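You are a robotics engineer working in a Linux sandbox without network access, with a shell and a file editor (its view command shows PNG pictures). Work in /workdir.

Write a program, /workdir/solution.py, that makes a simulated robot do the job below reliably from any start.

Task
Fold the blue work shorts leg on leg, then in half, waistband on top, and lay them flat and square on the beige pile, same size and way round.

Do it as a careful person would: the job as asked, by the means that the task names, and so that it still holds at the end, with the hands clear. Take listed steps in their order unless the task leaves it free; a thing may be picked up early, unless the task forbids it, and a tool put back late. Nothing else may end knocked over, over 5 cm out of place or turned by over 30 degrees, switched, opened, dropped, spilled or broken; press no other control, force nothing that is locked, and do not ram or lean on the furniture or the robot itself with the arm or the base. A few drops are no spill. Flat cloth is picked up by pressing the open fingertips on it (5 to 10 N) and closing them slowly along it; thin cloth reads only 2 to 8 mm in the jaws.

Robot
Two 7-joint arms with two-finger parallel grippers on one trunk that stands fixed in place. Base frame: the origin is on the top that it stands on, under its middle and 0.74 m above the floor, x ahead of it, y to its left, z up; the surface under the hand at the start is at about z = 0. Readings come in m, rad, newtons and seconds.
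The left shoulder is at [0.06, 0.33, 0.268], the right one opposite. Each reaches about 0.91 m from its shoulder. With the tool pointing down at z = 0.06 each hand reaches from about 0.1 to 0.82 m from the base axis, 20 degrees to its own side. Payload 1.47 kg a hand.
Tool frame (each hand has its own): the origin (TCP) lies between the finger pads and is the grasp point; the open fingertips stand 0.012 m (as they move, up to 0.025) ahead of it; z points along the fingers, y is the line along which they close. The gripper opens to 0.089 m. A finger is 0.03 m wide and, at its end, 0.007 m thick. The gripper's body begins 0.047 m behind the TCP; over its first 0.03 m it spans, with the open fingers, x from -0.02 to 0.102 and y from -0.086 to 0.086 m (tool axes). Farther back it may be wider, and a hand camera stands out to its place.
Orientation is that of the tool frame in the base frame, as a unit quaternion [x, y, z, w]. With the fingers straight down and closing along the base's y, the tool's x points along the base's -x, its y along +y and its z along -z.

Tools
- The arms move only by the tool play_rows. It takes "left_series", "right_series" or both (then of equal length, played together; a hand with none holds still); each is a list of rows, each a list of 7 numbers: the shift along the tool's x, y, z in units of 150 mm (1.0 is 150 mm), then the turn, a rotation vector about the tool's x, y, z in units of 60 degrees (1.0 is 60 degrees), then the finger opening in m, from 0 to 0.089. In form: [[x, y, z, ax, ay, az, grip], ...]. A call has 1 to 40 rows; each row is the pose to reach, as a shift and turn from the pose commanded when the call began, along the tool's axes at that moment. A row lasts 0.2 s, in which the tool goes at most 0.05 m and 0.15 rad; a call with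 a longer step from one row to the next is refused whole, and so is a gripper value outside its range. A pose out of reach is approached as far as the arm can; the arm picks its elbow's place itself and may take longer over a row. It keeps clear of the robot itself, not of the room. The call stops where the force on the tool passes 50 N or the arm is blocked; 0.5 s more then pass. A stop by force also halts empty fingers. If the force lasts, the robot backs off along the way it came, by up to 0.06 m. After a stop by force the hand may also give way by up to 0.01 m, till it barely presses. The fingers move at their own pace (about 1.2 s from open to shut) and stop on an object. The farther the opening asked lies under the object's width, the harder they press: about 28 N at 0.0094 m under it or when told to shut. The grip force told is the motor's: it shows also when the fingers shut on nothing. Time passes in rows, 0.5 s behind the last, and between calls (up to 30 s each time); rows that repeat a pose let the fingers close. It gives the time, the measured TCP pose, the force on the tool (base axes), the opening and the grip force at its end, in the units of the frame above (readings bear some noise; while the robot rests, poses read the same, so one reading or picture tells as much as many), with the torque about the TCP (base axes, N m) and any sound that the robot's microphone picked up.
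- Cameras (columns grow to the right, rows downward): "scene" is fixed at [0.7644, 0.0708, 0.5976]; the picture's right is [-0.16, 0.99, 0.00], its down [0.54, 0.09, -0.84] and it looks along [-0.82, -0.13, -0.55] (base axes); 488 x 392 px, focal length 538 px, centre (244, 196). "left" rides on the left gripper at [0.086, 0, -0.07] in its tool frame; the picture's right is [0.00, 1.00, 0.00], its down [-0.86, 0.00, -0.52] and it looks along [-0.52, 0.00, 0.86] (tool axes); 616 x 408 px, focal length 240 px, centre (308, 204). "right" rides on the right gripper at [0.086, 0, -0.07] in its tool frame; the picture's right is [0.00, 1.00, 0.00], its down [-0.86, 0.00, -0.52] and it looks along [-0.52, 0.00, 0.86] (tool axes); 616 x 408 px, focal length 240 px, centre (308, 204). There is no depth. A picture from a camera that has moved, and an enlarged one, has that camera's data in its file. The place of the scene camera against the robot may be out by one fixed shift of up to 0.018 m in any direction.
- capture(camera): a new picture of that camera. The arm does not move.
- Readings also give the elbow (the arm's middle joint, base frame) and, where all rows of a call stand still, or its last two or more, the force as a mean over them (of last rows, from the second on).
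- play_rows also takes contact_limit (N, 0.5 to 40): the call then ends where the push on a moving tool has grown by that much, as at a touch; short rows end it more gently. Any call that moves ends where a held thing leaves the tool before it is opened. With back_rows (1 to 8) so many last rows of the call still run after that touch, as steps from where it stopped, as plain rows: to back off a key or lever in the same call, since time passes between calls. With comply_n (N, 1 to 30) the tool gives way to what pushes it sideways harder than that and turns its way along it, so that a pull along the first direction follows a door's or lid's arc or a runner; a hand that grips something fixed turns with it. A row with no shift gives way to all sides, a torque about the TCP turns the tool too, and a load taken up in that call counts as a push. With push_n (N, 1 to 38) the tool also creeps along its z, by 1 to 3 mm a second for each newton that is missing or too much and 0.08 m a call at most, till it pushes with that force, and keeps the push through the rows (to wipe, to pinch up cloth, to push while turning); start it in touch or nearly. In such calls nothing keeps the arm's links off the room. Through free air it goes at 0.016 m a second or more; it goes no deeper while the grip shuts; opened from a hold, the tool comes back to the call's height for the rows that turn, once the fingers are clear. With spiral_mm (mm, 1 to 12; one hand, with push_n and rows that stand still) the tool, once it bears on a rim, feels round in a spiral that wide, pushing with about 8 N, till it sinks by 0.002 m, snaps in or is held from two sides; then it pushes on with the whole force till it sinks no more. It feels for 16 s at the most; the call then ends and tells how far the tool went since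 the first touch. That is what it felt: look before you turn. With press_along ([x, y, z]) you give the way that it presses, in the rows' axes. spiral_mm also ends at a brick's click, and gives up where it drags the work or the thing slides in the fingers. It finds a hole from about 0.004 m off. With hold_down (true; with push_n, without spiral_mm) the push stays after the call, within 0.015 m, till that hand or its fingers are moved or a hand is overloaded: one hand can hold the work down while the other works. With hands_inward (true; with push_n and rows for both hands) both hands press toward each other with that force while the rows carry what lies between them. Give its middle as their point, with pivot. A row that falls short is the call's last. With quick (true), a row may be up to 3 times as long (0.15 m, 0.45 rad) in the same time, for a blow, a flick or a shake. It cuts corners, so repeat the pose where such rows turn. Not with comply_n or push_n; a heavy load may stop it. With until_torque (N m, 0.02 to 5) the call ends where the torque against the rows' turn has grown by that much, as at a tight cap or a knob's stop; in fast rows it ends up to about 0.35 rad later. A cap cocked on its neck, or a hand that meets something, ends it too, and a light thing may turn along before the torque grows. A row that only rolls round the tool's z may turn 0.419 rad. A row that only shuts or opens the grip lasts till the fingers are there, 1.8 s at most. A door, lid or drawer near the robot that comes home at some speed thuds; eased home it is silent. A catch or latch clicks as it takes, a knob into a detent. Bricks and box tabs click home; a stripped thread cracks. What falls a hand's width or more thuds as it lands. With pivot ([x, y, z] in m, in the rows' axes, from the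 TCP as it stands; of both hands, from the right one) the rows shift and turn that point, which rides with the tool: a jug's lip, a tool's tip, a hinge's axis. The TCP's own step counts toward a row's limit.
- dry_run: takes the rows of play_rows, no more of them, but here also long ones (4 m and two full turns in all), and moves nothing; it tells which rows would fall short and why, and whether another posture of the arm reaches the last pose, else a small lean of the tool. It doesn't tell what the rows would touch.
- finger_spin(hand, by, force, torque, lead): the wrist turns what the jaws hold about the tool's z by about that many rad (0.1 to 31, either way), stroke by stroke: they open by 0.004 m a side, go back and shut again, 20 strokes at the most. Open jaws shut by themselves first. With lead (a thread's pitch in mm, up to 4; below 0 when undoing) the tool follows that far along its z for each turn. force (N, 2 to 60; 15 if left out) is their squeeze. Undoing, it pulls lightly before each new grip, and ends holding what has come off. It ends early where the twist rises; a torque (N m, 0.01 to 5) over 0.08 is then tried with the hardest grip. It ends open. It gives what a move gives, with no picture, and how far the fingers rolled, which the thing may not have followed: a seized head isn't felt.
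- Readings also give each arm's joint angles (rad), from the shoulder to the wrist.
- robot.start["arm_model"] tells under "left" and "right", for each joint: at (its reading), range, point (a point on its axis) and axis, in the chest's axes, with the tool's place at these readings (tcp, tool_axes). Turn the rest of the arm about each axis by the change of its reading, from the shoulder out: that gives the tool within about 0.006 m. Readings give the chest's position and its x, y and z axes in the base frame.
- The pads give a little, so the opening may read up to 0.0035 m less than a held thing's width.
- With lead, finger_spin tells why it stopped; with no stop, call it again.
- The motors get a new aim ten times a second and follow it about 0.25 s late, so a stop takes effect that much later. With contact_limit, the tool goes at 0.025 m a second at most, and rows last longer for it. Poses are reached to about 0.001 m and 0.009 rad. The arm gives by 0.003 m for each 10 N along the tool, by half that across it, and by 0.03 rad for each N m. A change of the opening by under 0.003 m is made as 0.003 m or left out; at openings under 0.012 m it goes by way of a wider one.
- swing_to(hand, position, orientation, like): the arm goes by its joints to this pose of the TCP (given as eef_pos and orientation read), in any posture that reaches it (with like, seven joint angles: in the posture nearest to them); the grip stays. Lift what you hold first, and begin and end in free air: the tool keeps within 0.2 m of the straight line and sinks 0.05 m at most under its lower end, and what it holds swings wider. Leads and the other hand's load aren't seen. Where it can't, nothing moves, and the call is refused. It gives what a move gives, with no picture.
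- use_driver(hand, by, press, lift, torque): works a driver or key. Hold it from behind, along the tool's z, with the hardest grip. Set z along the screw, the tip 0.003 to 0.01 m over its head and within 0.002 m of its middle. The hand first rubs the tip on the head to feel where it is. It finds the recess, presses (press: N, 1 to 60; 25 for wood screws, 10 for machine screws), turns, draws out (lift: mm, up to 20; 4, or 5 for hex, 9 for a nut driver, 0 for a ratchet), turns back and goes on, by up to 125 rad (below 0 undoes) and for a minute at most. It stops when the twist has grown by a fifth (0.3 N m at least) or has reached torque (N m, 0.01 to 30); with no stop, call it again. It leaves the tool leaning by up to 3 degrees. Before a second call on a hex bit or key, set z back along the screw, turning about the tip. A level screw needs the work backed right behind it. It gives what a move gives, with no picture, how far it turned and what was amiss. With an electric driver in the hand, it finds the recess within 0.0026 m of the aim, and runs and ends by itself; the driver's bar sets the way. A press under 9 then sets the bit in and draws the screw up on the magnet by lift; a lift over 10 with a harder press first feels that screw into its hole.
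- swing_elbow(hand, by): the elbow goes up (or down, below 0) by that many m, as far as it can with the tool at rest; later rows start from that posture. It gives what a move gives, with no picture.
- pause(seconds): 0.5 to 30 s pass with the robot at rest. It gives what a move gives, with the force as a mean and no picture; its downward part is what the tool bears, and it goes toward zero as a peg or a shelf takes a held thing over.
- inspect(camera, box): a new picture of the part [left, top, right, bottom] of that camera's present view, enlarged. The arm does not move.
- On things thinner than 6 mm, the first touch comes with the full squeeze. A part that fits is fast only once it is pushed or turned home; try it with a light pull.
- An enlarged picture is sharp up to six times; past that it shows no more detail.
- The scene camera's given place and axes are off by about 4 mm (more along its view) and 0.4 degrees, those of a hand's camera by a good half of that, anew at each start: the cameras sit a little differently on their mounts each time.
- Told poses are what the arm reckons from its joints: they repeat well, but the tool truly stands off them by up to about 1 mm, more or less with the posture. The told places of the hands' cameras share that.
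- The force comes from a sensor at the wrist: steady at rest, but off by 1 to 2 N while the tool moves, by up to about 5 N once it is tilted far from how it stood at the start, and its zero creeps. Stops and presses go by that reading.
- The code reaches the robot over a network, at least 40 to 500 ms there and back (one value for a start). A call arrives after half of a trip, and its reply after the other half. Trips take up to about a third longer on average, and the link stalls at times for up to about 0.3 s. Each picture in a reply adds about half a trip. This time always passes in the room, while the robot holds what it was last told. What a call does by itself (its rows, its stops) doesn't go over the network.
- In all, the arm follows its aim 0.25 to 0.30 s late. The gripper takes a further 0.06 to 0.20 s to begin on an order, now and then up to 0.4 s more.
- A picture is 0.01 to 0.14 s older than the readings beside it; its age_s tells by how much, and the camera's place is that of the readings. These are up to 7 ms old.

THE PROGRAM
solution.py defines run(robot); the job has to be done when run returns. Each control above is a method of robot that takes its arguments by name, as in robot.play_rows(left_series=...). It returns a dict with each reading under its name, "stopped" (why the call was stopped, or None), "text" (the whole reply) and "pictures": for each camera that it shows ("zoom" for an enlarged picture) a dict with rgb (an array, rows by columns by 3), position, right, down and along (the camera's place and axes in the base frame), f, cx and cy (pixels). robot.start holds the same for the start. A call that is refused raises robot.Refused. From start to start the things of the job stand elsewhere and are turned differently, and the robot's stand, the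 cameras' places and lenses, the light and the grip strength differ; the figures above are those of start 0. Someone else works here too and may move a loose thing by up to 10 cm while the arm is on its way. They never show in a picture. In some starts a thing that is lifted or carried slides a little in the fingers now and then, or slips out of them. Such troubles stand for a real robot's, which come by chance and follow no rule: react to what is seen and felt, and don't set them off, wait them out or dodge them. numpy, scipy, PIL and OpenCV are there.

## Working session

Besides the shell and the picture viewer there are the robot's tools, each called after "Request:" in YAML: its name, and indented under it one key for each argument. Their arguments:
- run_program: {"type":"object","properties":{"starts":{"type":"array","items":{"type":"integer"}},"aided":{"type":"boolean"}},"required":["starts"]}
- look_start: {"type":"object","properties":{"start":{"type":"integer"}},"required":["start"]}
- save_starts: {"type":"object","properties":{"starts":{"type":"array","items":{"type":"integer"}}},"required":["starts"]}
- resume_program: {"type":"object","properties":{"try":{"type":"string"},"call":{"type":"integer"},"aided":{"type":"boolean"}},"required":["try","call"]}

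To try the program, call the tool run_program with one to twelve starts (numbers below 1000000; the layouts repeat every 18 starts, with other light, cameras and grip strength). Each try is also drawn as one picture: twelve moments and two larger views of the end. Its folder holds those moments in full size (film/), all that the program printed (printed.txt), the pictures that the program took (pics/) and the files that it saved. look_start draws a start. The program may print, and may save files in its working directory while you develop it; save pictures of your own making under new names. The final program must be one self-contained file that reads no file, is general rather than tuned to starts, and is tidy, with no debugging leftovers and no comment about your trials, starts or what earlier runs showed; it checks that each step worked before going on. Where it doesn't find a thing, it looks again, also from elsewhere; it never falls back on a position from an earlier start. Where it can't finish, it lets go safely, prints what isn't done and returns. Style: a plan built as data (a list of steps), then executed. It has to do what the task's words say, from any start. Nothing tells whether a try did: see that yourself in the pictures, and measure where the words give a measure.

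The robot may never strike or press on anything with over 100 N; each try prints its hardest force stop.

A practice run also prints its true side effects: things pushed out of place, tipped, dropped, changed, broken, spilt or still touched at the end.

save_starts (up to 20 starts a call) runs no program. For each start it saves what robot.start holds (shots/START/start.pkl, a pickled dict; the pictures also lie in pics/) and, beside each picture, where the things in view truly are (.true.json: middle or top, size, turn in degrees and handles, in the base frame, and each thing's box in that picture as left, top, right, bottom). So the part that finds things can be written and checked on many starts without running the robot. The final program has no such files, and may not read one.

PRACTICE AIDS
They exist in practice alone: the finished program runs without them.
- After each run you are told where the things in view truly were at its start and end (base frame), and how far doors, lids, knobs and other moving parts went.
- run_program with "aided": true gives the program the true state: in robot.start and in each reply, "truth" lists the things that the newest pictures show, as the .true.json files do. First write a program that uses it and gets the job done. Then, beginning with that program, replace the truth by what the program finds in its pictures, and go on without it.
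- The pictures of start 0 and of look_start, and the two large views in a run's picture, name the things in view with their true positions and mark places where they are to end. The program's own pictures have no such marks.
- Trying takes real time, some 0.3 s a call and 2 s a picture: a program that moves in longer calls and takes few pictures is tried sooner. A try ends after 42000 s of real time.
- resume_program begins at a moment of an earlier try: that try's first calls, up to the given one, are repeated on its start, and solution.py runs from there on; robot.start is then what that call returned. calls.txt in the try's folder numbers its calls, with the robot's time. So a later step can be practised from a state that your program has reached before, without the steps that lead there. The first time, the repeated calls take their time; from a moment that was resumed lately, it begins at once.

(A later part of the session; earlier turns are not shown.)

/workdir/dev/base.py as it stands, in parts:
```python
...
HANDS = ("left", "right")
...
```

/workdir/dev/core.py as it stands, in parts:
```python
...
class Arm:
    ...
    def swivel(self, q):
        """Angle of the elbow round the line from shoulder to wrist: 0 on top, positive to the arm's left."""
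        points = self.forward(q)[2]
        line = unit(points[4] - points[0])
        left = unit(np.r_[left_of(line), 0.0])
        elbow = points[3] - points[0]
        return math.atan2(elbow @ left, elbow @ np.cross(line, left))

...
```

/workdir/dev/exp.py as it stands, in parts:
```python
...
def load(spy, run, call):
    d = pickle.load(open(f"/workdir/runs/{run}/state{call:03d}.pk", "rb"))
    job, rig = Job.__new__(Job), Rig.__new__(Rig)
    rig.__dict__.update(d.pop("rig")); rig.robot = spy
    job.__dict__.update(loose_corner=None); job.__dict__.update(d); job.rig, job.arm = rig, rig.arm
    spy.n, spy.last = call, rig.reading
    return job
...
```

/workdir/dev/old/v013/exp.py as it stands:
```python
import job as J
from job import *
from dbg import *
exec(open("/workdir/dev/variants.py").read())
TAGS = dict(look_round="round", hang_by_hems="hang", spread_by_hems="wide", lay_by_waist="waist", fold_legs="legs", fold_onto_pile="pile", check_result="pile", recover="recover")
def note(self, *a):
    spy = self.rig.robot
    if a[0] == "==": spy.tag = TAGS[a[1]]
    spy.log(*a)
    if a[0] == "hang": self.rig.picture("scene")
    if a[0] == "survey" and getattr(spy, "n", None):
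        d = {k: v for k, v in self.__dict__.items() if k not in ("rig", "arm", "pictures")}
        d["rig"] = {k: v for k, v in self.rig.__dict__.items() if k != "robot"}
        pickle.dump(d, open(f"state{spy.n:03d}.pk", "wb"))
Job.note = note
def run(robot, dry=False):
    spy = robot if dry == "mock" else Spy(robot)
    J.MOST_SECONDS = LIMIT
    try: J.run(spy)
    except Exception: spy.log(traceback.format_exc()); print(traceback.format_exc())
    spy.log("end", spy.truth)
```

```bash
cd /workdir; sed -n 1,310p dev/job.py
```

```text
from see import *

TIPS = 0.025
CAMERA = np.array([0.086, 0.0, -0.07])
HANG = 0.86
WAIST = SEAM[0, 1]
FLAT = np.r_[SEAM, [(LENGTH, 0.045), (CROTCH, 0.0), (LENGTH, -0.045)], SEAM[::-1] * [1, -1]]
W_INSET = 0.007
MOST_TROUBLES, MOST_SECONDS = 14, 1300


def handed(origin, angle):
    """A Frame whose second coordinate counts toward the left hand's side."""
    return Frame(origin, angle, 1.0 if math.cos(angle) > 0 else -1.0)


def inward(mask, tip):
    """The way from a corner into the cloth."""
    points = GRID[mask]
    near = points[np.linalg.norm(points - tip, axis=1) < 0.06]
    return unit((near if len(near) else points).mean(0) - tip)


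class Job:
    def __init__(self, robot):
        self.rig = Rig(robot)
        self.arm = self.rig.arm
        self.held = set()
        self.pile = self.loose_corner = None
        self.picks = self.lays = 0

    def note(self, *a):
        pass

    # ------------------------------------------------------------ looking
    def view_pose(self, xy, height, pitch=0.28):
        """The pose that puts a hand's camera over a place, looking nearly straight down."""
        pose = np.r_[xy, height, pitch, 0.0, 0.0]
        pose[:3] -= matrix(pose) @ CAMERA
        return pose

    def pile_box(self):
        return Box(self.pile.at((FOLD / 2, 0.147)), self.pile.axis, (FOLD, 0.295))

    def pile_view(self):
        return self.view_pose(self.pile_box().middle + [0.06, -0.03 * SIDE[self.near]], 0.47, 0.22)

    def find_pile(self):
        rig = self.rig
        for hand in HANDS:
            rig.tuck(hand)
        for x, y, height in ((0.43, 0.16, 0.57), (0.35, 0.21, 0.6), (0.52, 0.2, 0.5)):
            order = sorted(HANDS, key=lambda h: SIDE[h] * rig.where(h)[1])
            rig.swing_both({h: self.view_pose([x, y * SIDE[h]], height, 0.3) for h in order})
            self.pictures = {h: rig.picture(h) for h in HANDS}
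            self.tone = {h: table_tone(p) for h, p in self.pictures.items()}
            self.table = find_table(self.pictures, self.tone)
            fits = [fit_outline(pile_mask(p, self.tone[h], self.table), FOLDED, (1.0, -1.0)) for h, p in self.pictures.items()]
            pile, misfit = min(fits, key=lambda fit: fit[1])
            if misfit < 0.012:
                return pile
        raise Trouble("the beige pile is not in view")

    def look_round(self):
        """Finds the table, the pile, the free part of the table and the shorts."""
        self.pile = self.find_pile()
        middle = self.pile_box().middle
        self.near = "left" if middle[1] > 0 else "right"
        self.free = OTHER[self.near]
        k = int(np.argmax(self.table.size))
        along = [self.table.axis, left_of(self.table.axis)][k]
        along = along * np.sign(along @ (middle - self.table.middle))
        limit = along @ self.table.middle + self.table.size[k] / 2 - 0.08
        for arm in self.arm.values():
            arm.overhang = along, limit
        self.rig.tucked = {h for h in HANDS if limit - along @ self.arm[h].shoulder[:2] < 0.2}
        points = GRID[::8, ::8].reshape(-1, 2)
        points = points[(points[:, 0] > 0.3) & (abs(points[:, 1]) < 0.31)]
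        room = np.minimum(self.table.inside(points), -self.pile_box().inside(points))
        self.spot = points[room > room.max() - 0.02].mean(0) + [0.04, 0.0]
        self.mask = cloth_mask(self.pictures[self.free], self.tone[self.free], self.table, 0.03)
        self.note("round", self.table.middle, self.table.size, self.pile.origin, self.pile.angle, self.pile.side, self.spot, along, limit, self.rig.tucked)
        self.rig.swing_both({self.near: self.pile_view()})

    def survey(self, about):
        """Lifts the empty hands and looks down on the shorts with one and on the pile with the other."""
        rig, near, free = self.rig, self.near, self.free
        above = [np.clip(about[0] + 0.02, 0.35, 0.5), np.clip(about[1], -0.3, 0.3)]
        goals = {near: self.pile_view(), free: self.view_pose(above, 0.68)}
        goals[free][1] -= SIDE[near] * max(0.3 - SIDE[near] * (goals[near][1] - goals[free][1]), 0)
        low = {h: [rig.shifted(h, [0.0, 0.0, 0.14 - z])] for h in HANDS if (z := rig.where(h)[2]) < 0.13}
        if low:
            rig.move(low, 0.22)
        rig.swing_both(goals)
        self.pictures = {h: rig.picture(h) for h in (free, near)}
        self.beige = pile_mask(self.pictures[near], self.tone[near], self.table)
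        pile, misfit = fit_outline(self.beige, FOLDED, (self.pile.side,))
        if misfit < 0.006:
            self.pile = pile
        ground = np.interp(self.pile_box().inside(GRID), [-0.06, 0.0], [0.0, PILE_TOP])
        self.mask = cloth_mask(self.pictures[free], self.tone[free], self.table, ground + 0.008)
        self.note("survey", area(self.mask), self.pile.origin, self.pile.angle, misfit)

    def find_shorts(self):
        for shift in ((0.0, 0.0), (0.15, 0.2), (0.15, -0.2)):
            self.survey(self.spot + shift)
            if area(self.mask) > 0.01:
                return
        raise Trouble("the blue shorts are not in view")

    def find_hips(self):
        hips, misfit = fit_outline(self.mask, HIPS)
        self.note("hips", misfit, hips and (hips.origin, hips.angle))
        if misfit > 0.018 or abs(hips.axis[0]) < 0.4:
            raise Trouble("the waistband does not lie flat")
        return handed(hips.origin, hips.angle)

    def waist_corner(self, frame, side):
        """Where the waistband ends on that side of a Frame, in the Frame's coordinates."""
        local = frame.local(GRID[self.mask])
        local = local[np.linalg.norm(local - (0.0, side * WAIST), axis=1) < 0.055]
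        if not len(local):
            raise Trouble("an end of the waistband is tucked in")
        corner = local[np.argmax(local @ [-1.0, side])]
        self.note("corner", corner)
        return corner

    def edges(self, frame, along):
        """Between which second coordinates of a Frame the cloth lies at that distance from the waist."""
        local = frame.local(GRID[self.mask])
        across = local[abs(local[:, 0] - along) < 0.012, 1]
        if len(across) < 100:
            raise Trouble("the legs are not where they were laid")
        return np.percentile(across, [0.5, 99.5])

    # ------------------------------------------------------------ grasping
    def reach(self, hand, point):
        return np.linalg.norm(np.asarray(point)[..., :2] - self.arm[hand].shoulder[:2], axis=-1)

    def span(self):
        return np.linalg.norm(self.rig.where("left")[:3] - self.rig.where("right")[:3])

    def closing(self, hand, point, way):
        """The point, and the easier of the two yaws at which the fingers close along that way there."""
        bearing = self.arm[hand].bearing(point)
        return point, bearing + wrap(2 * (heading(way) + math.pi / 2 - bearing)) / 2

    def floor(self, point):
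        return PILE_TOP if self.pile_box().inside(point) > -0.03 else 0.0

    def pinch(self, spots, width=0.05, above=0.007, force=7):
        """Presses open fingertips on the cloth and closes them along it, again if they catch nothing.

        spots: hand -> (point, yaw)."""
        rig, ways = self.rig, {}
        for hand, (point, yaw) in spots.items():
            rig.grip[hand] = width
            ways[hand] = [self.arm[hand].pose([*point, z + self.floor(point)], yaw) for z in (0.1, TIPS + above)]
        rig.move({h: w[:1] for h, w in ways.items()}, 0.45)
        for attempt in range(3):
            rig.move({h: w[1:] for h, w in ways.items()}, 0.15)
            widths = [width] * 3 + list(np.linspace(width, 0.014, round(width / 0.012))) + [0.0]
            rig.play({h: [rig.where(h)] * len(widths) for h in ways}, {h: widths for h in ways}, push_n=force + attempt)
            self.note("pinch", {h: (rig.read(h, "eef_pos"), rig.read(h, "wrist_force"), 1000 * rig.read(h, "width")) for h in spots})
            self.held |= set(ways)
            ways = {h: w for h, w in ways.items() if not 0.001 < rig.read(h, "width") < 0.03}
            if not ways:
                return
            width = min(width + 0.01, OPEN)
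            self.release(ways, width)
        self.release(spots)
        raise Trouble("the pinch did not catch the cloth")

    def check_hold(self):
        if any(self.rig.read(h, "width") < 0.001 for h in self.held):
            raise Trouble("the cloth slipped out")

    def release(self, hands, width=0.05, stroke=None):
        """Opens the fingers; a level stroke then flattens what stood up between them."""
        self.held -= set(hands)
        self.rig.set_grips({h: width for h in hands})
        if stroke is not None:
            self.rig.move({h: [self.rig.shifted(h, [*stroke, 0.0])] for h in hands}, 0.1)

    def make_room(self, hand, point):
        """Takes the other hand aside if it is near a point that this one has to reach."""
        other = OTHER[hand]
        pose = self.rig.where(other)
        if SIDE[other] * (pose[1] - point[1]) < 0.24:
            y = np.clip(point[1] + 0.3 * SIDE[other], -0.55, 0.55)
            self.rig.move({other: [self.arm[other].pose([0.42, y, np.clip(pose[2], 0.2, 0.3)])]}, 0.4)

    # ------------------------------------------------------------ unfolding in the air
    def hang_pose(self, hand):
        shoulder = self.arm[hand].shoulder[:2]
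        out = self.spot - shoulder
        return self.arm[hand].pose([*(shoulder + unit(out) * np.clip(np.linalg.norm(out), 0.36, 0.6)), HANG])

    def side_pose(self, hand, point, lean=1.35):
        """Fingers nearly level and pointing at the other arm's side, with the camera under them."""
        return np.r_[point[:2], max(point[2], 0.17), 0.0, -SIDE[hand] * lean, SIDE[hand] * math.pi / 2]

    def pick_up(self):
        """Lifts the shorts by a corner known to be loose, or else by a broad outlying lobe, another one each time."""
        if area(self.mask) < 0.01:
            self.find_shorts()
        depth = depth_map(self.mask)
        if self.loose_corner is not None:
            points = GRID[depth > min(0.012, 0.6 * depth.max())]
            score = -np.linalg.norm(points - self.loose_corner, axis=1)
        else:
            points = GRID[depth > min(0.02 if self.picks else 0.036, 0.6 * depth.max())]
            out = points - GRID[self.mask].mean(0)
            score = np.linalg.norm(out, axis=1) + 0.3 * min(self.picks, 1) * out @ toward(2.4 * self.picks)
        self.loose_corner, self.picks = None, self.picks + 1
        score -= 5 * np.maximum(0.04 - self.table.inside(points), 0)
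        score -= 5 * np.max([np.maximum(r + 0.07 - np.linalg.norm(points - c, axis=1), 0) for c, r in POSTS], axis=0)
        score -= 5 * np.maximum(0.165 - np.linalg.norm(points - MAST, axis=1), 0)
        scores = {h: score - 5 * np.maximum(abs(self.reach(h, points) - 0.44) - 0.26, 0) - 0.15 * (h == self.near) for h in HANDS}
        hand = max(HANDS, key=lambda h: scores[h].max())
        point = points[scores[hand].argmax()]
        self.make_room(hand, point)
        self.rig.swing_both({hand: self.arm[hand].pose([*point, 0.2])})
        self.pinch({hand: (point, self.arm[hand].bearing(point))}, 0.05, 0.015)
        self.hoist(hand)

    def hoist(self, hand):
        up, top = self.rig.where(hand), self.hang_pose(hand)
        up[2] = max(up[2], 0.22)
        self.make_room(hand, top)
        self.rig.move({hand: [up, self.arm[hand].pose([*top[:2], max(0.5, up[2])]), top]}, 0.3, ease=True)
        self.check_hold()

    def find_tip(self, hand, height):
        """The lowest point of the hanging cloth, carved out of side views of the free hand's camera."""
        rig, top = self.rig, self.rig.where(OTHER[hand])
        axis = top[:2] + 0.02 * top[3:5]
        voxels = np.stack(np.meshgrid(*(np.arange(c - 0.17, c + 0.17, 0.005) for c in axis),
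                                      np.arange(0.08, top[2] - 0.25, 0.005), indexing="ij"), -1).astype(np.float32)
        seen, empty = np.zeros(voxels.shape[:3], int), np.zeros(voxels.shape[:3], bool)

        def carve():
            picture = rig.picture(hand)
            state = np.pad(silhouette(picture, self.tone[hand]), 1)
            pixels = np.rint(project(picture, voxels)).astype(int) + 1
            state = state[np.clip(pixels[..., 1], 0, len(state) - 1), np.clip(pixels[..., 0], 0, state.shape[1] - 1)]
            seen[state > 0] += 1
            empty[state < 0] = True

        def lowest():
            solid = largest((seen >= 2) & ~empty)
            if solid.sum() < 100:
                return None
            bottom = np.flatnonzero(solid.any((0, 1)))[0]
            labels = ndi.label(solid[..., bottom:bottom + 6])[0]
            tip = labels == np.bincount(labels[..., 0][labels[..., 0] > 0]).argmax()
            return np.r_[voxels[..., bottom:bottom + 6, :][tip].mean(0)[:2], voxels[0, 0, bottom, 2]]

        rig.grip[hand] = OPEN
        for shift in (0.19, -0.06):
            rig.move({hand: [self.side_pose(hand, [axis[0] + shift, axis[1] + 0.25 * SIDE[hand], height], 1.25)]}, 0.4)
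            carve()
        tip = lowest()
        self.note("tip1", tip)
        if tip is None:
            return None
        rig.move({hand: [self.side_pose(hand, [tip[0], axis[1] + 0.25 * SIDE[hand], tip[2] + 0.03]),
                         self.side_pose(hand, tip + [0.0, 0.14 * SIDE[hand], 0.02])]}, 0.3)
        carve()
        return lowest()

    def take_lowest(self, hand, height):
        """Brings the jaws up round the lowest point of the hanging cloth and shuts them. Tells whether they hold."""
        rig, side = self.rig, SIDE[hand]
        tip = self.find_tip(hand, height)
        self.note("tip2", tip)
        if tip is None:
            return False
        way = ((0.08, -0.025), (-0.008, -0.025), (-0.008, 0.021))
        rig.move({hand: [self.side_pose(hand, tip + [0.0, y * side, z]) for y, z in way]}, 0.15)
        rig.set_grips({hand: 0.0})
        self.note("took", 1000 * rig.read(hand, "width"))
        if rig.read(hand, "width") > 0.001:
            self.held.add(hand)
            return True
        rig.grip[hand] = OPEN
        rig.move({hand: [self.side_pose(hand, tip + [0.0, 0.22 * side, 0.03])]}, 0.3)
        return False

    def hand_over(self, hand):
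        """The hands change places round a wheel, which keeps the cloth from winding on the fingers or whipping:
        the one with the lowest corner goes up, and the other comes down and lets go."""
        other, low, top = OTHER[hand], self.rig.where(hand), self.hang_pose(hand)
        radius = min(self.span() / 2 - 0.035, 0.24)
        first, last = (low[:3] + self.rig.where(other)[:3]) / 2, top[:3] - [0.0, 0.0, radius]
        rising, sinking = [], []
        for share in (0.25, 0.5, 0.75):
            out, down = math.sin(math.pi * share), math.cos(math.pi * share)
            hub = first + share * (last - first) + [0.08 * out, 0.0, 0.0]
            spoke = radius * np.array([0.35 * out, 0.93 * out * SIDE[hand], -down])
            rising.append(np.r_[hub + spoke, low[3:] + share * (top[3:] - low[3:])])
            sinking.append(self.arm[other].pose(hub - spoke))
        end = self.side_pose(other, last - [-0.03, 0.15 * SIDE[hand], radius - 0.02], 0.9)
        sinking[-1][3:] = (sinking[-2][3:] + end[3:]) / 2
        self.rig.move({hand: [*rising, top], other: [*sinking, end]}, 0.27, ease=True)
        self.check_hold()
        self.release([other], OPEN)

    def hang_by_hems(self):
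        """Takes the lowest corner again and again until the hands hold the two corners that are farthest apart."""
```

```bash
cd /workdir; sed -n 310,605p dev/job.py; cat dev/exp.py; cat dev/variants.py; cat /tmp/tuck.py
```

```text
        """Takes the lowest corner again and again until the hands hold the two corners that are farthest apart."""
        if not self.held:
            self.pick_up()
        height, misses = 0.4, 0
        for _ in range(7):
            self.check_hold()
            holder, = self.held
            self.taker = OTHER[holder]
            if self.take_lowest(self.taker, height):
                self.note("span", self.span())
                if self.span() > 0.605:
                    return
                self.hand_over(self.taker)
                height = 0.33
            else:
                misses += 1
                top = self.rig.where(holder)
                top[5] = self.arm[holder].bearing(top) + (1.1, -1.1, 0.0)[misses % 3 - 1]
                self.rig.move({holder: [top]}, 0.15, ease=True)
        self.release(set(self.held), OPEN)
        raise Trouble("the hem corners were not found")

    # ------------------------------------------------------------ laying out
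    def place(self, about, half, body, spots):
        """Where to lay cloth held 2 * half wide so that it trails roughly along the heading about: on the table, off
        the pile and the robot, and with the spots (place on the cloth, hands, need for bare table) in reach."""
        best, pile = (-np.inf, None), self.pile_box()
        origins = GRID[::6, ::6].reshape(-1, 2)
        origins = origins[(origins[:, 0] > 0.1) & (origins[:, 0] < 0.66) & (abs(origins[:, 1]) < 0.4)]
        track = [((along, SIDE[h] * half), [h], 0.0) for h in HANDS for along in (0.0, 0.15)]
        for turn in np.radians(np.arange(-50, 51, 10)):
            turned = handed(np.zeros(2), about + turn)
            cloth = origins[:, None] + turned.at(body)
            posts = np.min([np.linalg.norm(cloth - c, axis=-1) - r for c, r in POSTS], axis=0)
            score = (0.7 * (self.table.inside(cloth) > 0) - 3.0 * (pile.inside(cloth) > -0.01) - 8.0 * (posts < 0.02)).mean(1)
            for local, hands, weight in spots + track:
                point = origins + turned.at(local)
                on_pile = pile.inside(point)
                score -= weight * np.maximum(0.05 - self.table.inside(point), 0)
                score -= weight * np.maximum(0.06 - abs(on_pile), 0.04 * (on_pile > 0))
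                for hand in hands:
                    out = self.reach(hand, point)
                    nearest = np.interp(SIDE[hand] * point[:, 1], [-0.12, 0.05], [0.21, 0.12])
                    faults = [0.18 - out, out - (0.68 if weight else 0.76), nearest - point[:, 0], 0.1 * (0.22 - out)]
                    score -= 10 * np.maximum(faults, 0).sum(0)
            for hand in HANDS:
                score -= 2 * np.maximum(self.reach(hand, origins + turned.at((0.38, SIDE[hand] * half))) - 0.7, 0)
            score -= 0.2 * abs(turn)
            if score.max() > best[0]:
                best = (score.max(), handed(origins[score.argmax()], about + turn))
        self.note("place", best[0], best[1].origin, best[1].angle)
        return best[1]

    def pair(self, frame, along, half, height):
        """Poses for both hands on a level line across a handed Frame, each turned to that line as in self.turns."""
        return {h: self.arm[h].pose([*frame.at((along, SIDE[h] * half)), height], heading(frame.across) + self.turns[h])
                for h in HANDS}

    def keep_turns(self):
        line = heading(self.rig.where("left")[:2] - self.rig.where("right")[:2])
        self.turns = {h: self.rig.where(h)[5] - line for h in HANDS}

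    def move_pairs(self, pairs, speed):
        self.rig.move({h: [p[h] for p in pairs] for h in HANDS}, speed, ease=True)
        self.check_hold()

    def tension(self, frame):
        return (self.rig.read("right", "wrist_force") - self.rig.read("left", "wrist_force"))[:2] @ frame.across / 2

    def stretch(self, frame, along, half, height, most):
        """Parts the hands until the cloth between them is taut; gives half their distance."""
        while half < most and self.tension(frame) < 2.5:
            half += 0.01 if self.tension(frame) < 0.9 else 0.005
            self.rig.move({h: [p] for h, p in self.pair(frame, along, half, height).items()}, 0.1)
            self.check_hold()
            self.note("stretch", half, self.tension(frame))
        return half - 0.002 * max(self.tension(frame) - 2.5, 0)

    def lay(self, frame, half, depth):
        """Draws the cloth that hangs depth deep between the hands onto the table, so that it trails along frame."""

        def in_reach(along):
            points = {h: frame.at((along, SIDE[h] * half)) for h in HANDS}
            return all(0.12 < self.reach(h, p) < 0.74 and p[0] > 0.135 for h, p in points.items())

        start = next(filter(in_reach, np.arange(depth + 0.08, 0.25, -0.01)), 0.25)
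        end = max(self.floor(frame.at((along, side * half))) for along in (-0.03, 0.0, 0.05) for side in (-1, 1)) + TIPS + 0.012
        way = ((start - 0.04, min(start - 0.1, depth)), (0.12, end + 0.055), (0.0, end))
        self.move_pairs([self.pair(frame, start, half, depth + 0.05)], 0.25)
        self.move_pairs([self.pair(frame, along, half, height) for along, height in way], 0.2)

    def spread_by_hems(self):
        body = fill(np.array([(0, 0.32), (0.36, 0.17), (0.36, -0.17), (0, -0.32)]))
        spots = [((0.35, s * 0.17), [h], 8) for h, s in SIDE.items()] + [((0, s * 0.3), [], 1) for s in (-1, 1)]
        frame = self.place(0.0, 0.32, body, spots)
        half = self.span() / 2 - 0.03
        self.turns = {h: 0.8 * SIDE[h] - math.pi / 2 for h in HANDS}
        goal = self.pair(frame, 0.24, half - 0.02, 0.46)
        via = {h: goal[h] + np.array([2, 2, 1, 2, 2, 2]) / 4 * (self.rig.where(h) - goal[h]) for h in HANDS}
        self.move_pairs([via, goal, self.pair(frame, 0.24, half, 0.46)], 0.3)
        half = self.stretch(frame, 0.24, half, 0.46, 0.37) - 0.003
        self.lay(frame, half, 0.38)
        self.release(HANDS)
        self.loose_corner = frame.at((0.0, SIDE[self.taker] * half))
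        self.survey(frame.at((0.2, 0)))
        self.find_hips()
        self.loose_corner, self.lays = None, 0

    def lay_by_waist(self):
        """Lifts the shorts by the side seams at the waistband and lays them down the same way round as the pile."""
        rig, hips = self.rig, self.find_hips()
        self.lays += 1
        points = {h: hips.at(self.waist_corner(hips, s) + (0.02, -W_INSET * s)) for h, s in SIDE.items()}
        self.pinch({h: self.closing(h, p, hips.axis) for h, p in points.items()}, 0.055)
        self.keep_turns()
        seams = np.sign(self.pile.across[1])
        self.mover = mover = "right" if seams > 0 else "left"
        spots = [((0.0, -0.17), [mover], 8), ((0.0, 0.17), [mover], 6), ((0.2, -0.26), [mover], 4),
                 ((0.4, 0.26), [mover], 0), ((0.24, 0.0), [mover], 8), ((0.24, 0.25), [OTHER[mover]], 12)]
        frame = self.place(0.0 if self.pile.axis[0] > 0 else math.pi, 0.18, fill(FLAT) - (0.025, 0.0),
                           [((s, w * seams), hands, weight) for (s, w), hands, weight in spots])
        half, height = self.span() / 2 - 0.012, LENGTH + 0.07
        up, goal = {h: rig.shifted(h, [0.0, 0.0, 0.08]) for h in HANDS}, self.pair(frame, 0.2, half, height)
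        via = {h: self.arm[h].pose([*(goal[h][:2] + up[h][:2]) / 2, 0.65 * height], (goal[h][5] + up[h][5]) / 2) for h in HANDS}
        self.move_pairs([up, via, goal], 0.25)
        half = self.stretch(frame, 0.2, half, height, 0.22)
        self.note("hang")
        self.lay(frame, half, LENGTH)
        self.release(HANDS, stroke=-0.04 * frame.axis)
        self.survey(frame.at((0.15, 0)))
        hips = self.find_hips()
        body = hips.at(fill(FLAT))
        covered = lookup(depth_map(self.mask), body[self.table.inside(body) > 0.02]) > -0.015
        self.note("covered", covered.mean(), self.edges(hips, 0.25))
        if covered.mean() < 0.95:
            raise Trouble("the legs do not lie flat")
        self.shorts = Frame(hips.origin, hips.angle, self.pile.side)

    # ------------------------------------------------------------ folding
    def turn_over(self, point, way, end, end_way):
        """Pinches a corner at point and takes it over in an arc to end; the ways lead from the corner into the cloth."""
        rig, hand = self.rig, self.mover
        self.make_room(hand, end)
        self.pinch({hand: self.closing(hand, point, way)})
        start = rig.where(hand)
        turn = wrap(2 * (heading(end_way) - heading(way))) / 2
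        if abs(start[5] + turn - self.arm[hand].bearing(end)) > 2.2:
            turn -= math.copysign(math.pi, turn)
        radius = np.linalg.norm(end - start[:2]) / 2
        slack = -0.1 * self.shorts.local(end)[0] * self.shorts.axis
        path = []
        for share in np.linspace(0, 1, 9)[1:]:
            rise = math.sin(math.pi * share)
            over = start[:2] + (end - start[:2]) * (1 - math.cos(math.pi * share)) / 2 + rise * slack
            height = TIPS + 0.018 + 0.8 * radius * rise + share * self.floor(end)
            path.append(self.arm[hand].pose([*over, height], start[5] + share * turn))
        rig.move({hand: path}, 0.15, ease=True)
        self.check_hold()
        self.release([hand], stroke=-0.035 * end_way)
        self.survey(self.shorts.at((0.15, 0)))

    def fold_legs(self):
        """Turns one half over like a page: first its end of the waistband, then its hem."""
        shorts, way = self.shorts, self.shorts.across
        start, end = (self.waist_corner(shorts, side) for side in (-1, 1))
        point = shorts.at(start + (0.016, 0.018))
        if self.reach(self.mover, point) < 0.25:
            # So near its shoulder the hand leans, and only fingers that close round the shoulder both touch the table.
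            round_shoulder = left_of(toward(self.arm[self.mover].bearing(point)))
            way = round_shoulder * np.sign(round_shoulder @ way)
        mirrored = way - 2 * (way @ shorts.across) * shorts.across
        self.turn_over(point, way, shorts.at((end[0] + 0.016, min(end[1], WAIST) - 0.018)) + 0.02 * mirrored, mirrored)

        seam = shorts.at(trace(SEAM))
        along = min(shorts.local(seam[self.table.inside(seam) > 0.03])[:, 0].max(), 0.38)
        hem = SEAM[-1] + (0.0, (self.edges(shorts, along)[1] - np.interp(along, *SEAM.T)) * LENGTH / along)
        lower_edge = shorts.at((FOLD, self.edges(shorts, FOLD - 0.01)[1]))
        points = GRID[self.mask]
        tip = points[np.argmin(shorts.local(points) @ [0.15, 1.0])]
        way, end_way = inward(self.mask, tip), -unit(shorts.axis + shorts.across)
        self.note("hem", shorts.local(tip), hem, shorts.local(lower_edge))
        self.turn_over(tip + 0.02 * way, way, shorts.at(hem) + 0.04 * end_way, end_way)

        strip, misfit = fit_outline(self.mask, STRIP, (shorts.side,), shorts)
        self.note("strip", misfit, strip and (shorts.local(strip.origin), strip.angle - shorts.angle))
        if misfit > 0.008:
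            raise Trouble("the legs do not lie on each other")
        self.shorts, self.lower_edge = strip, lower_edge

    def fold_onto_pile(self):
        """Lifts the shorts at the line of the fold, so that both halves hang together, and lays them on the pile."""
        shorts, pile, line = self.shorts, self.pile, FOLD - 0.008
        crease, seam = self.edges(shorts, line)
        both_legs = min(seam, shorts.local(self.lower_edge)[1], 2 * crease + 0.545 - seam)
        self.note("edges", crease, seam, shorts.local(self.lower_edge), both_legs)
        grips = np.array([crease + 0.02, both_legs - 0.032])
        here = handed(shorts.at((line, grips.mean())), shorts.angle)
        there = handed(pile.at((0.0, grips.mean())), pile.angle)
        half = np.ptp(grips) / 2

        def twist(hand):
            return max(abs(wrap(heading(SIDE[hand] * f.across) - self.arm[hand].bearing(f.at((along, SIDE[hand] * half)))))
                       for f, along in ((here, 0.0), (there, 0.0), (there, line)))

        # The cameras would meet between the hands, so the hand that can do it more easily turns its camera outward.
        spots = {h: self.closing(h, here.at((0.0, s * half)), here.axis) for h, s in SIDE.items()}
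        turned = min(HANDS, key=twist)
        spots[turned] = spots[turned][0], heading(SIDE[turned] * here.across)
        self.pinch(spots, 0.075, 0.011, 9)
        self.keep_turns()
        top = PILE_TOP + TIPS
        self.move_pairs([self.pair(here, 0.0, half, top + line + 0.04)], 0.15)
        self.note("hang", self.tension(here))
        self.move_pairs([self.pair(there, -0.025, half, top + line + 0.03)], 0.15)
        self.note("there", self.tension(there))
        way = ((0.02, line - 0.03), (FOLD - 0.055, 0.06), (FOLD - 0.015, 0.018))
        self.move_pairs([self.pair(there, along, half, top + height) for along, height in way], 0.12)
        self.release(HANDS)

    def check_result(self):
        """Compares the outline of the folded shorts with the place and the outline of the pile."""
        self.survey(self.spot)
        mask = cloth_mask(self.pictures[self.near], self.tone[self.near], self.table, PILE_TOP + 0.012)
        misfit = fit_outline(mask, FOLDED, (self.pile.side,), self.pile)[1]
        self.note("fit", misfit, area(mask), area(self.beige))
        if misfit > 0.012 or area(self.beige) > 0.012:
            raise Trouble("the shorts do not lie folded on the pile")
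        edges = np.percentile(self.pile.local(GRID[mask]), [0.2, 99.8], axis=0) - [(0.0, 0.0), (0.27, 0.3)]
        self.note("result", edges.T.ravel())
        if abs(edges).max() > 0.02:
            raise Trouble(f"an edge of the shorts is {100 * abs(edges).max():.1f} cm off the pile's")

    # ------------------------------------------------------------ after trouble
    def recover(self):
        """Gets from any state to one from which a step of the plan can begin, and gives that step."""
        if self.pile is None:
            return Job.look_round
        kept = {h for h in self.held if self.rig.read(h, "width") > 0.001}
        if len(kept) == 2:
            kept = {max(HANDS, key=lambda h: self.rig.where(h)[2] - 0.1 * (h == self.near))}
        if len(kept) < 2:
            self.release(set(HANDS) - kept, OPEN)
        if kept:
            self.hoist(*kept)
            return Job.hang_by_hems
        self.find_shorts()
        with suppress(Trouble):
            hips = self.find_hips()
            for side in (-1, 1):
                self.waist_corner(hips, side)
            if self.lays < 3:
                return Job.lay_by_waist
        return Job.hang_by_hems

    def let_go(self):
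        """Lowers what is held over the free part of the table, opens the hands and lifts them."""
        with suppress(Trouble, self.rig.robot.Refused):
            if self.held:
                self.rig.move({h: [self.arm[h].pose([*self.spot + (0.0, 0.15 * SIDE[h]), 0.15])] for h in self.held}, 0.2)
        with suppress(Trouble, self.rig.robot.Refused):
            self.release(HANDS, OPEN)
            self.rig.move({h: [np.r_[(p := self.rig.where(h))[:2], max(p[2], 0.25), p[3:]]] for h in HANDS}, 0.2)


PLAN = [
    ("find the pile and the shorts", Job.look_round),
    ("unfold the shorts in the air", Job.hang_by_hems),
    ("spread them with the waistband flat", Job.spread_by_hems),
    ("lay them flat by the waistband", Job.lay_by_waist),
    ("fold leg on leg", Job.fold_legs),
    ("fold them in half and lay them on the pile", Job.fold_onto_pile),
    ("check that they lie square on the pile", Job.check_result),
]


def run(robot):
    job, actions = Job(robot), [action for _, action in PLAN]
    step, troubles, troubled = 0, 0, False
    while step < len(PLAN):
        try:
            if troubled:
                job.note("==", "recover")
                step, troubled = actions.index(job.recover()), False
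            print(f"{job.rig.reading['t']:.0f} s: {PLAN[step][0]}")
            job.note("==", actions[step].__name__)
            actions[step](job)
            step += 1
        except (Trouble, robot.Refused) as trouble:
            print(f"trouble: {trouble}")
            job.note("TROUBLE", trouble)
            troubles, troubled = troubles + 1, True
            if troubles > MOST_TROUBLES or job.rig.reading["t"] > MOST_SECONDS:
                job.let_go()
                print("Not done: " + "; ".join(name for name, _ in PLAN[step:]))
                return
    print("Done: the shorts lie folded on the pile.")
import job as J
from job import *
from dbg import *
import glob, time
RESUME = None
exec(open("/workdir/dev/variants.py").read())
TAGS = dict(look_round="round", hang_by_hems="hang", spread_by_hems="wide", lay_by_waist="waist", fold_legs="legs", fold_onto_pile="pile", check_result="pile", recover="recover")
def note(self, *a):
    spy = self.rig.robot
    if a[0] == "==": spy.tag = TAGS.get(a[1], a[1])
    spy.log(*a)
    if a[0] == "hang": self.rig.picture("scene")
    if a[0] == "survey" and getattr(spy, "n", None):
        d = {k: v for k, v in self.__dict__.items() if k not in ("rig", "arm", "pictures")}
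        d["rig"] = {k: v for k, v in self.rig.__dict__.items() if k != "robot"}
        pickle.dump(d, open(f"state{spy.n:03d}.pk", "wb"))
Job.note = note
def load(spy, run, call):
    d = pickle.load(open(f"/workdir/runs/{run}/state{call:03d}.pk", "rb"))
    job, rig = Job.__new__(Job), Rig.__new__(Rig)
    rig.__dict__.update(d.pop("rig")); rig.robot = spy
    job.__dict__.update(loose_corner=None); job.__dict__.update(d); job.rig, job.arm = rig, rig.arm
    spy.n, spy.last = call, rig.reading
    return job
def run(robot, dry=False):
    if dry != "mock" and "t" not in robot.start: robot.start["t"] = 0
    spy = robot if dry == "mock" else Spy(robot)
    J.MOST_SECONDS = LIMIT; t0 = time.time()
    try:
        for f in sorted(glob.glob(f"/workdir/dev/queue/{START}_*.py")) if dry != "mock" else ():
            try: os.rename(f, f + ".done")
            except OSError: continue
            text = open(f + ".done").read(); spy.log("trial", f, time.ctime(), "\n" + text)
            exec(text, dict(globals(), spy=spy)); break
        else: J.run(spy)
    except Exception: spy.log(traceback.format_exc()); print(traceback.format_exc())
    spy.log("end", time.ctime(), time.time() - t0, spy.truth)
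LIMIT = 230
import sys; sys.path.insert(0,'/workdir/dev')
from job import *
from kin import Mock
np.set_printoptions(precision=2,suppress=True,linewidth=200)
for l in map(int,sys.argv[1:]):
  for tuck in (0,1):
    m=Mock(l); j=Job(m); r=j.rig
    if tuck: r.tuck('left')
    r.tucked={'left','right'}
    r.swing('left',j.view_pose([0.43,0.16],0.57,0.3))
    worst=(0,)
    for tag,t,q,err in m.trace:
        tcp,tool,P,A=r.arm['left'].forward(q['left']); a=A[3]
        top=P[3,2]+0.05+0.08*abs(a[2])
        ext=P[3,1]+0.08*abs(a[1])+0.03*math.sqrt(1-a[1]**2)
        L=r.arm['left'].links(q['left']); Lr=r.arm['right'].links(q['right'])
        if len(sys.argv)==2: print(q['left'],P[3],P[4],tcp,round(top,3),round(ext,3), round(np.linalg.norm(L[:,:2]-MAST,axis=1).min(),2), round(np.linalg.norm(L[:,None]-Lr,axis=-1).min(),2))
        if top>0.595: worst=max(worst,(round(ext,3),))
    print(l,tuck,worst)
```

```bash
cd /workdir; ls shots | sort -n | tr '\n' ' '; cat dev/kin.py | head -120; cat > /tmp/starts.py <<'E'
import sys,glob,pickle; sys.path.insert(0,'/workdir/dev')
from job import *
np.set_printoptions(precision=2,suppress=True,linewidth=200)
rows=[]
for d in glob.glob('/workdir/shots/*'):
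    n=int(d.split('/')[-1]); s=pickle.load(open(d+'/start.pkl','rb'))
    o=[]
    for h in HANDS:
        a=Arm(s,h); q=np.array(s[h+'_joint angles'])
        o.append(f"{q} sw {a.swivel(q):+.2f} el {np.array(s[h+'_elbow'])} tcp {np.array(s[h+'_eef_pos'])}")
    rows.append((n%18,n,o))
for r in sorted(rows): print(r[0],r[1],r[2][0],'|',r[2][1])
E
python3 /tmp/starts.py
```

```text
0 1 2 3 4 5 6 7 8 9 10 11 12 13 14 15 16 17 25 29 43 47 61 65 79 97 115 133 151 162 164 165 166 169 173 178 187 191 """kinematic stand-in for the robot: least-norm tracking of rows"""
import sys, pickle, math
sys.path.insert(0, "/workdir/dev")
import numpy as np
from scipy.spatial.transform import Rotation as Rot
from base import Chain, HANDS
class Refused(Exception): pass
def track(ch, q, p, R, n=4):
    for it in range(n):
        pe, Re, P, A = ch.fk(q)
        e = np.r_[p - pe, 0.3 * Rot.from_matrix(R @ Re.T).as_rotvec()]
        J = np.r_[np.cross(A, pe - P).T, 0.3 * A.T]
        dq = J.T @ np.linalg.solve(J @ J.T + 1e-4 * np.eye(6), e)
        q = np.clip(q + dq * min(1, 0.2 / max(abs(dq).max(), 1e-9)), ch.range[:, 0], ch.range[:, 1])
        if np.linalg.norm(e) < 5e-4: break
    pe, Re, P, A = ch.fk(q)
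    return q, np.linalg.norm(np.r_[p - pe, 0.3 * Rot.from_matrix(R @ Re.T).as_rotvec()])
class Mock:
    Refused = Refused
    def __init__(s, layout):
        s.start = pickle.load(open(f"/workdir/shots/{layout}/start.pkl", "rb"))
        s.ch = {h: Chain(s.start, h) for h in HANDS}
        s.q = {h: np.array(s.start[h + "_joint angles"]) for h in HANDS}
        s.w = {h: 0.089 for h in HANDS}
        s.t = 0; s.trace = []; s.tag = ""
    def reply(s):
        r = dict(stopped=None, text="", t=round(s.t, 1), pictures={})
        for h in HANDS:
            p, R, P, A = s.ch[h].fk(s.q[h])
            r.update({h + "_eef_pos": list(p), h + "_orientation": list(Rot.from_matrix(R).as_quat()), h + "_wrist_force": [0, 0, 0], h + "_width": max(s.w[h], 0.007),
                      h + "_grip_force": 0, h + "_joint angles": list(s.q[h]), h + "_elbow": list(P[3])})
        return r
    def play_rows(s, left_series=None, right_series=None, quick=False, **kw):
        ser = {h: v for h, v in (("left", left_series), ("right", right_series)) if v}
        assert len({len(v) for v in ser.values()}) == 1
        n = len(next(iter(ser.values()))); assert 1 <= n <= 40
        base = {h: s.ch[h].fk(s.q[h])[:2] for h in ser}; prev = dict(base); k = 3 if quick else 1
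        for i in range(n):
            err = {}
            for h, v in ser.items():
                p0, R0 = base[h]; r = np.array(v[i])
                p = p0 + R0 @ r[:3] * 0.15; R = R0 @ Rot.from_rotvec(r[3:6] * math.pi / 3).as_matrix()
                d = Rot.from_matrix(prev[h][1].T @ R).as_rotvec()
                if np.linalg.norm(p - prev[h][0]) > 0.05 * k or np.linalg.norm(d) > 0.15 * k: raise Refused(f"step too long {h} {i}")
                assert 0 <= r[6] <= 0.089
                q0 = s.q[h]
                for f in (0.5, 1): s.q[h], e = track(s.ch[h], s.q[h], prev[h][0] + f * (p - prev[h][0]), prev[h][1] @ Rot.from_rotvec(f * d).as_matrix())
                err[h] = (e, abs(s.q[h] - q0).max())
                prev[h] = (p, R); s.w[h] = r[6]
            s.t += 0.2; s.trace.append((s.tag, s.t, dict(s.q), err))
        s.t += 0.8
        return s.reply()
    def swing_to(s, hand, position, orientation, like):
        q0 = s.q[hand]
        q, e = track(s.ch[hand], np.array(like), np.array(position), Rot.from_quat(orientation).as_matrix(), 30)
        for f in np.linspace(0.1, 1, 10):
            s.q[hand] = q0 + f * (q - q0); s.trace.append((s.tag, s.t, dict(s.q), {hand: (e, 0)}))
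        s.t += 3
        return s.reply()
    def swing_elbow(s, hand, by):
        from core import Arm, as_pose
        a = Arm(s.start, hand); q = s.q[hand]; tcp, tool, P, A = a.forward(q); pose = as_pose(tcp, tool, 0); z = P[3, 2] + by
        sw = a.swivel(q); d = 0.02 * np.sign(sw) * (1 if by < 0 else -1)
        for i in range(100):
            sw += d; q = a.solve(q, pose, sw)[0]
            if (a.forward(q)[2][3, 2] - z) * by >= 0 or abs(sw) < 0.02: break
        s.q[hand] = q; s.t += 2; s.swings = getattr(s, "swings", []) + [(s.tag, round(by, 3))]
        return s.reply()
    def pause(s, seconds): s.t += seconds; return s.reply()
0 0 [ 1.07 -0.45 -0.4   2.08 -0.17  1.49 -2.42] sw +0.27 el [0.04 0.41 0.55] tcp [0.36 0.14 0.35] | [ 1.04 -0.45 -0.38  2.12 -0.17  1.45 -2.43] sw -0.25 el [ 0.03 -0.41  0.55] tcp [ 0.36 -0.14  0.34]
0 162 [ 0.69 -0.24 -0.24  2.11 -0.06  1.27 -2.67] sw +0.07 el [0.05 0.35 0.56] tcp [0.43 0.16 0.29] | [ 1.18 -0.21 -0.66  2.12 -0.14  1.18 -2.57] sw -0.15 el [ 0.08 -0.36  0.56] tcp [ 0.44 -0.14  0.26]
1 1 [ 0.57 -0.18  0.12  1.96  0.02  1.36 -2.46] sw -0.03 el [0.06 0.33 0.57] tcp [0.39 0.06 0.32] | [ 1.33 -0.67 -0.81  2.27 -0.48  1.39 -2.41] sw -0.66 el [ 0.06 -0.49  0.52] tcp [ 0.4  -0.23  0.28]
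2 2 [ 0.43 -0.01  0.14  1.95  0.    1.21 -2.57] sw -0.00 el [0.1  0.3  0.56] tcp [0.46 0.07 0.27] | [ 1.08 -0.69 -0.64  2.28 -0.39  1.45 -2.53] sw -0.60 el [ 0.02 -0.48  0.52] tcp [ 0.38 -0.26  0.3 ]
2 164 [ 0.89 -0.31 -0.23  2.14 -0.07  1.3  -2.46] sw +0.09 el [0.04 0.37 0.56] tcp [0.38 0.1  0.3 ] | [ 1.11 -0.63 -0.62  2.14 -0.35  1.54 -2.54] sw -0.56 el [ 0.03 -0.47  0.53] tcp [ 0.39 -0.25  0.35]
3 3 [ 0.63  0.2   0.09  1.43 -0.02  1.52 -2.42] sw +0.02 el [0.15 0.26 0.55] tcp [ 0.46 -0.01  0.36] | [-1.53 -1.04  0.71  2.17  0.62  1.83  2.2 ] sw +1.23 el [ 0.08 -0.1   0.45] tcp [ 0.35 -0.38  0.35]
3 165 [ 0.79  0.12  0.1   1.66 -0.01  1.36 -2.25] sw +0.01 el [0.12 0.26 0.55] tcp [ 0.39 -0.07  0.31] | [-1.14 -0.39  0.65  2.2   0.24  1.26  2.54] sw +0.30 el [ 0.06 -0.25  0.56] tcp [ 0.42 -0.47  0.28]
4 4 [ 0.55  0.17  0.17  1.48 -0.03  1.49 -2.42] sw +0.04 el [0.14 0.27 0.55] tcp [ 0.46 -0.01  0.35] | [-1.06 -0.53  0.64  2.2   0.31  1.39  2.59] sw +0.44 el [ 0.03 -0.22  0.54] tcp [ 0.41 -0.42  0.31]
4 166 [ 0.53  0.17  0.19  1.61 -0.03  1.36 -2.41] sw +0.04 el [0.14 0.27 0.55] tcp [ 0.46 -0.01  0.3 ] | [-1.2  -0.41  0.65  2.24  0.26  1.25  2.46] sw +0.31 el [ 0.06 -0.25  0.55] tcp [ 0.41 -0.5   0.27]
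5 5 [ 0.33  0.38  0.37  1.49 -0.14  1.3  -2.43] sw +0.15 el [0.2  0.26 0.52] tcp [ 0.53 -0.01  0.26] | [-1.1  -0.41  0.48  2.13  0.19  1.38  2.45] sw +0.27 el [ 0.05 -0.25  0.56] tcp [ 0.39 -0.51  0.32]
6 6 [ 0.66  0.44  0.13  1.44 -0.06  1.27 -2.34] sw +0.06 el [0.19 0.22 0.51] tcp [ 0.49 -0.08  0.24] | [-1.14 -0.35  0.68  2.15  0.23  1.28  2.58] sw +0.28 el [ 0.06 -0.26  0.56] tcp [ 0.43 -0.47  0.28]
7 7 [ 0.55  0.18  0.17  1.45 -0.03  1.52 -2.43] sw +0.04 el [0.14 0.27 0.55] tcp [ 0.46 -0.01  0.36] | [-1.19 -0.31  0.77  2.17  0.23  1.21  2.61] sw +0.27 el [ 0.07 -0.26  0.56] tcp [ 0.45 -0.46  0.26]
7 25 [ 0.55  0.19  0.18  1.44 -0.04  1.51 -2.41] sw +0.04 el [0.15 0.27 0.55] tcp [ 0.46 -0.01  0.36] | [-1.17 -0.37  0.68  2.19  0.24  1.25  2.54] sw +0.29 el [ 0.06 -0.25  0.56] tcp [ 0.42 -0.48  0.27]
7 43 [ 0.85  0.35 -0.04  1.46  0.02  1.34 -2.33] sw -0.01 el [0.16 0.22 0.53] tcp [ 0.45 -0.09  0.28] | [-1.03 -0.41  0.38  2.06  0.15  1.46  2.44] sw +0.23 el [ 0.04 -0.26  0.56] tcp [ 0.37 -0.52  0.35]
7 61 [ 0.85 -0.08  0.11  1.73  0.01  1.49 -2.18] sw -0.01 el [0.07 0.3  0.56] tcp [ 0.32 -0.04  0.37] | [-1.03 -0.43  0.38  2.2   0.16  1.35  2.43] sw +0.22 el [ 0.04 -0.25  0.56] tcp [ 0.37 -0.52  0.31]
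7 79 [ 0.76  0.08  0.1   1.65 -0.01  1.42 -2.28] sw +0.01 el [0.11 0.28 0.56] tcp [ 0.39 -0.05  0.33] | [-1.08 -0.49  0.58  2.04  0.26  1.52  2.58] sw +0.41 el [ 0.04 -0.23  0.55] tcp [ 0.41 -0.44  0.36]
7 97 [ 0.68  0.21  0.05  1.46 -0.01  1.47 -2.41] sw +0.01 el [0.15 0.26 0.54] tcp [ 0.46 -0.03  0.34] | [-0.94 -0.7   0.45  2.25  0.28  1.54  2.54] sw +0.49 el [-0.01 -0.19  0.52] tcp [ 0.35 -0.41  0.34]
7 115 [ 0.71  0.33  0.11  1.52 -0.04  1.3  -2.31] sw +0.04 el [0.17 0.23 0.53] tcp [ 0.46 -0.08  0.26] | [-1.15 -0.35  0.68  2.17  0.23  1.26  2.57] sw +0.28 el [ 0.06 -0.26  0.56] tcp [ 0.43 -0.47  0.28]
7 133 [ 0.44  0.17  0.29  1.55 -0.05  1.43 -2.41] sw +0.06 el [0.14 0.27 0.55] tcp [ 0.46 -0.01  0.33] | [-1.   -0.46  0.32  2.06  0.13  1.52  2.42] sw +0.22 el [ 0.03 -0.25  0.55] tcp [ 0.35 -0.52  0.37]
7 151 [ 0.48  0.16  0.23  1.71 -0.04  1.28 -2.42] sw +0.04 el [0.14 0.27 0.55] tcp [ 0.46 -0.    0.28] | [-0.99 -0.3   0.38  1.93  0.11  1.49  2.5 ] sw +0.16 el [ 0.06 -0.29  0.56] tcp [ 0.4  -0.53  0.36]
7 169 [ 0.85 -0.09  0.11  1.74  0.01  1.49 -2.19] sw -0.01 el [0.07 0.31 0.56] tcp [ 0.32 -0.04  0.37] | [-1.1  -0.41  0.48  2.1   0.19  1.42  2.45] sw +0.27 el [ 0.05 -0.25  0.55] tcp [ 0.39 -0.51  0.33]
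7 187 [ 0.79  0.14  0.12  1.55 -0.02  1.45 -2.24] sw +0.02 el [0.12 0.26 0.55] tcp [ 0.38 -0.07  0.34] | [-1.14 -0.42  0.52  2.06  0.21  1.45  2.46] sw +0.30 el [ 0.05 -0.25  0.55] tcp [ 0.39 -0.5   0.34]
8 8 [ 0.55  0.23  0.21  1.44 -0.05  1.48 -2.38] sw +0.06 el [0.15 0.26 0.54] tcp [ 0.46 -0.03  0.34] | [-0.95 -0.51  0.28  2.19  0.14  1.45  2.42] sw +0.22 el [ 0.01 -0.24  0.55] tcp [ 0.34 -0.51  0.34]
9 9 [ 0.45  0.19  0.3   1.59 -0.06  1.37 -2.39] sw +0.07 el [0.15 0.27 0.55] tcp [ 0.46 -0.02  0.31] | [-1.25 -0.42  0.72  1.95  0.27  1.52  2.56] sw +0.40 el [ 0.07 -0.24  0.55] tcp [ 0.43 -0.45  0.36]
10 10 [ 0.74 -0.12  0.19  1.77  0.02  1.49 -2.21] sw -0.03 el [0.07 0.31 0.57] tcp [ 0.32 -0.03  0.37] | [-1.02 -0.53  0.38  2.34  0.2   1.3   2.41] sw +0.27 el [ 0.02 -0.23  0.55] tcp [ 0.35 -0.51  0.28]
11 11 [ 0.54  0.21  0.22  1.59 -0.04  1.34 -2.38] sw +0.05 el [0.15 0.26 0.54] tcp [ 0.46 -0.03  0.29] | [-0.94 -0.7   0.5   2.26  0.31  1.52  2.58] sw +0.53 el [-0.01 -0.19  0.52] tcp [ 0.36 -0.4   0.33]
11 29 [ 0.79  0.34  0.03  1.52 -0.01  1.28 -2.32] sw +0.01 el [0.16 0.22 0.53] tcp [ 0.45 -0.09  0.26] | [-0.97 -0.61  0.42  2.24  0.24  1.48  2.5 ] sw +0.38 el [ 0.01 -0.21  0.54] tcp [ 0.36 -0.45  0.33]
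11 47 [ 0.56  0.25  0.21  1.71 -0.05  1.19 -2.37] sw +0.06 el [0.16 0.26 0.54] tcp [ 0.46 -0.04  0.24] | [-0.86 -0.65  0.47  2.32  0.28  1.42  2.62] sw +0.43 el [-0.01 -0.21  0.53] tcp [ 0.37 -0.4   0.31]
11 65 [ 0.75  0.05  0.09  1.68 -0.    1.41 -2.3 ] sw +0.01 el [0.11 0.28 0.56] tcp [ 0.39 -0.04  0.33] | [-0.9  -0.73  0.47  2.27  0.31  1.55  2.6 ] sw +0.55 el [-0.02 -0.19  0.52] tcp [ 0.35 -0.38  0.34]
11 173 [ 0.51  0.19  0.23  1.45 -0.04  1.51 -2.4 ] sw +0.05 el [0.15 0.27 0.55] tcp [ 0.46 -0.01  0.36] | [-1.04 -0.42  0.38  2.11  0.15  1.43  2.43] sw +0.23 el [ 0.04 -0.26  0.55] tcp [ 0.37 -0.52  0.34]
11 191 [ 0.7   0.3   0.1   1.57 -0.03  1.27 -2.33] sw +0.03 el [0.16 0.24 0.53] tcp [ 0.46 -0.07  0.26] | [-0.97 -0.43  0.29  2.14  0.12  1.41  2.42] sw +0.18 el [ 0.03 -0.26  0.56] tcp [ 0.35 -0.53  0.33]
12 12 [ 0.42  0.13  0.27  1.67 -0.04  1.35 -2.44] sw +0.04 el [0.13 0.28 0.55] tcp [0.46 0.01 0.31] | [-1.01 -0.41  0.38  2.1   0.15  1.42  2.46] sw +0.22 el [ 0.04 -0.26  0.56] tcp [ 0.38 -0.52  0.33]
13 13 [ 0.4   0.27  0.3   1.6  -0.08  1.29 -2.42] sw +0.09 el [0.17 0.27 0.54] tcp [ 0.49 -0.01  0.27] | [-0.99 -0.54  0.37  2.1   0.18  1.55  2.47] sw +0.31 el [ 0.02 -0.23  0.55] tcp [ 0.35 -0.48  0.37]
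14 14 [ 0.83 -0.26 -0.16  2.1  -0.04  1.29 -2.45] sw +0.05 el [0.05 0.35 0.56] tcp [0.38 0.09 0.3 ] | [ 1.11 -0.69 -0.45  2.21 -0.28  1.57 -2.39] sw -0.50 el [ 0.01 -0.48  0.52] tcp [ 0.33 -0.2   0.35]
15 15 [ 0.76  0.07  0.1   1.81 -0.01  1.26 -2.28] sw +0.01 el [0.11 0.28 0.56] tcp [ 0.39 -0.05  0.28] | [-1.05 -0.53  0.4   2.11  0.2   1.53  2.44] sw +0.33 el [ 0.02 -0.23  0.55] tcp [ 0.35 -0.49  0.36]
16 16 [ 0.84 -0.27 -0.17  2.02 -0.05  1.38 -2.46] sw +0.06 el [0.05 0.36 0.56] tcp [0.38 0.09 0.33] | [ 1.25 -0.89 -0.68  2.21 -0.51  1.68 -2.42] sw -0.93 el [ 0.03 -0.53  0.48] tcp [ 0.36 -0.29  0.34]
16 178 [ 0.04  0.22  0.53  1.4  -0.11  1.55 -2.58] sw +0.14 el [0.17 0.3  0.54] tcp [0.53 0.08 0.37] | [ 1.31 -0.73 -0.71  2.11 -0.46  1.62 -2.43] sw -0.77 el [ 0.05 -0.5   0.51] tcp [ 0.39 -0.25  0.35]
17 17 [ 0.6   0.19  0.13  1.58 -0.03  1.37 -2.41] sw +0.03 el [0.14 0.26 0.55] tcp [ 0.46 -0.02  0.31] | [-1.29 -0.36  0.74  2.19  0.25  1.23  2.47] sw +0.30 el [ 0.08 -0.26  0.56] tcp [ 0.42 -0.51  0.27]
```

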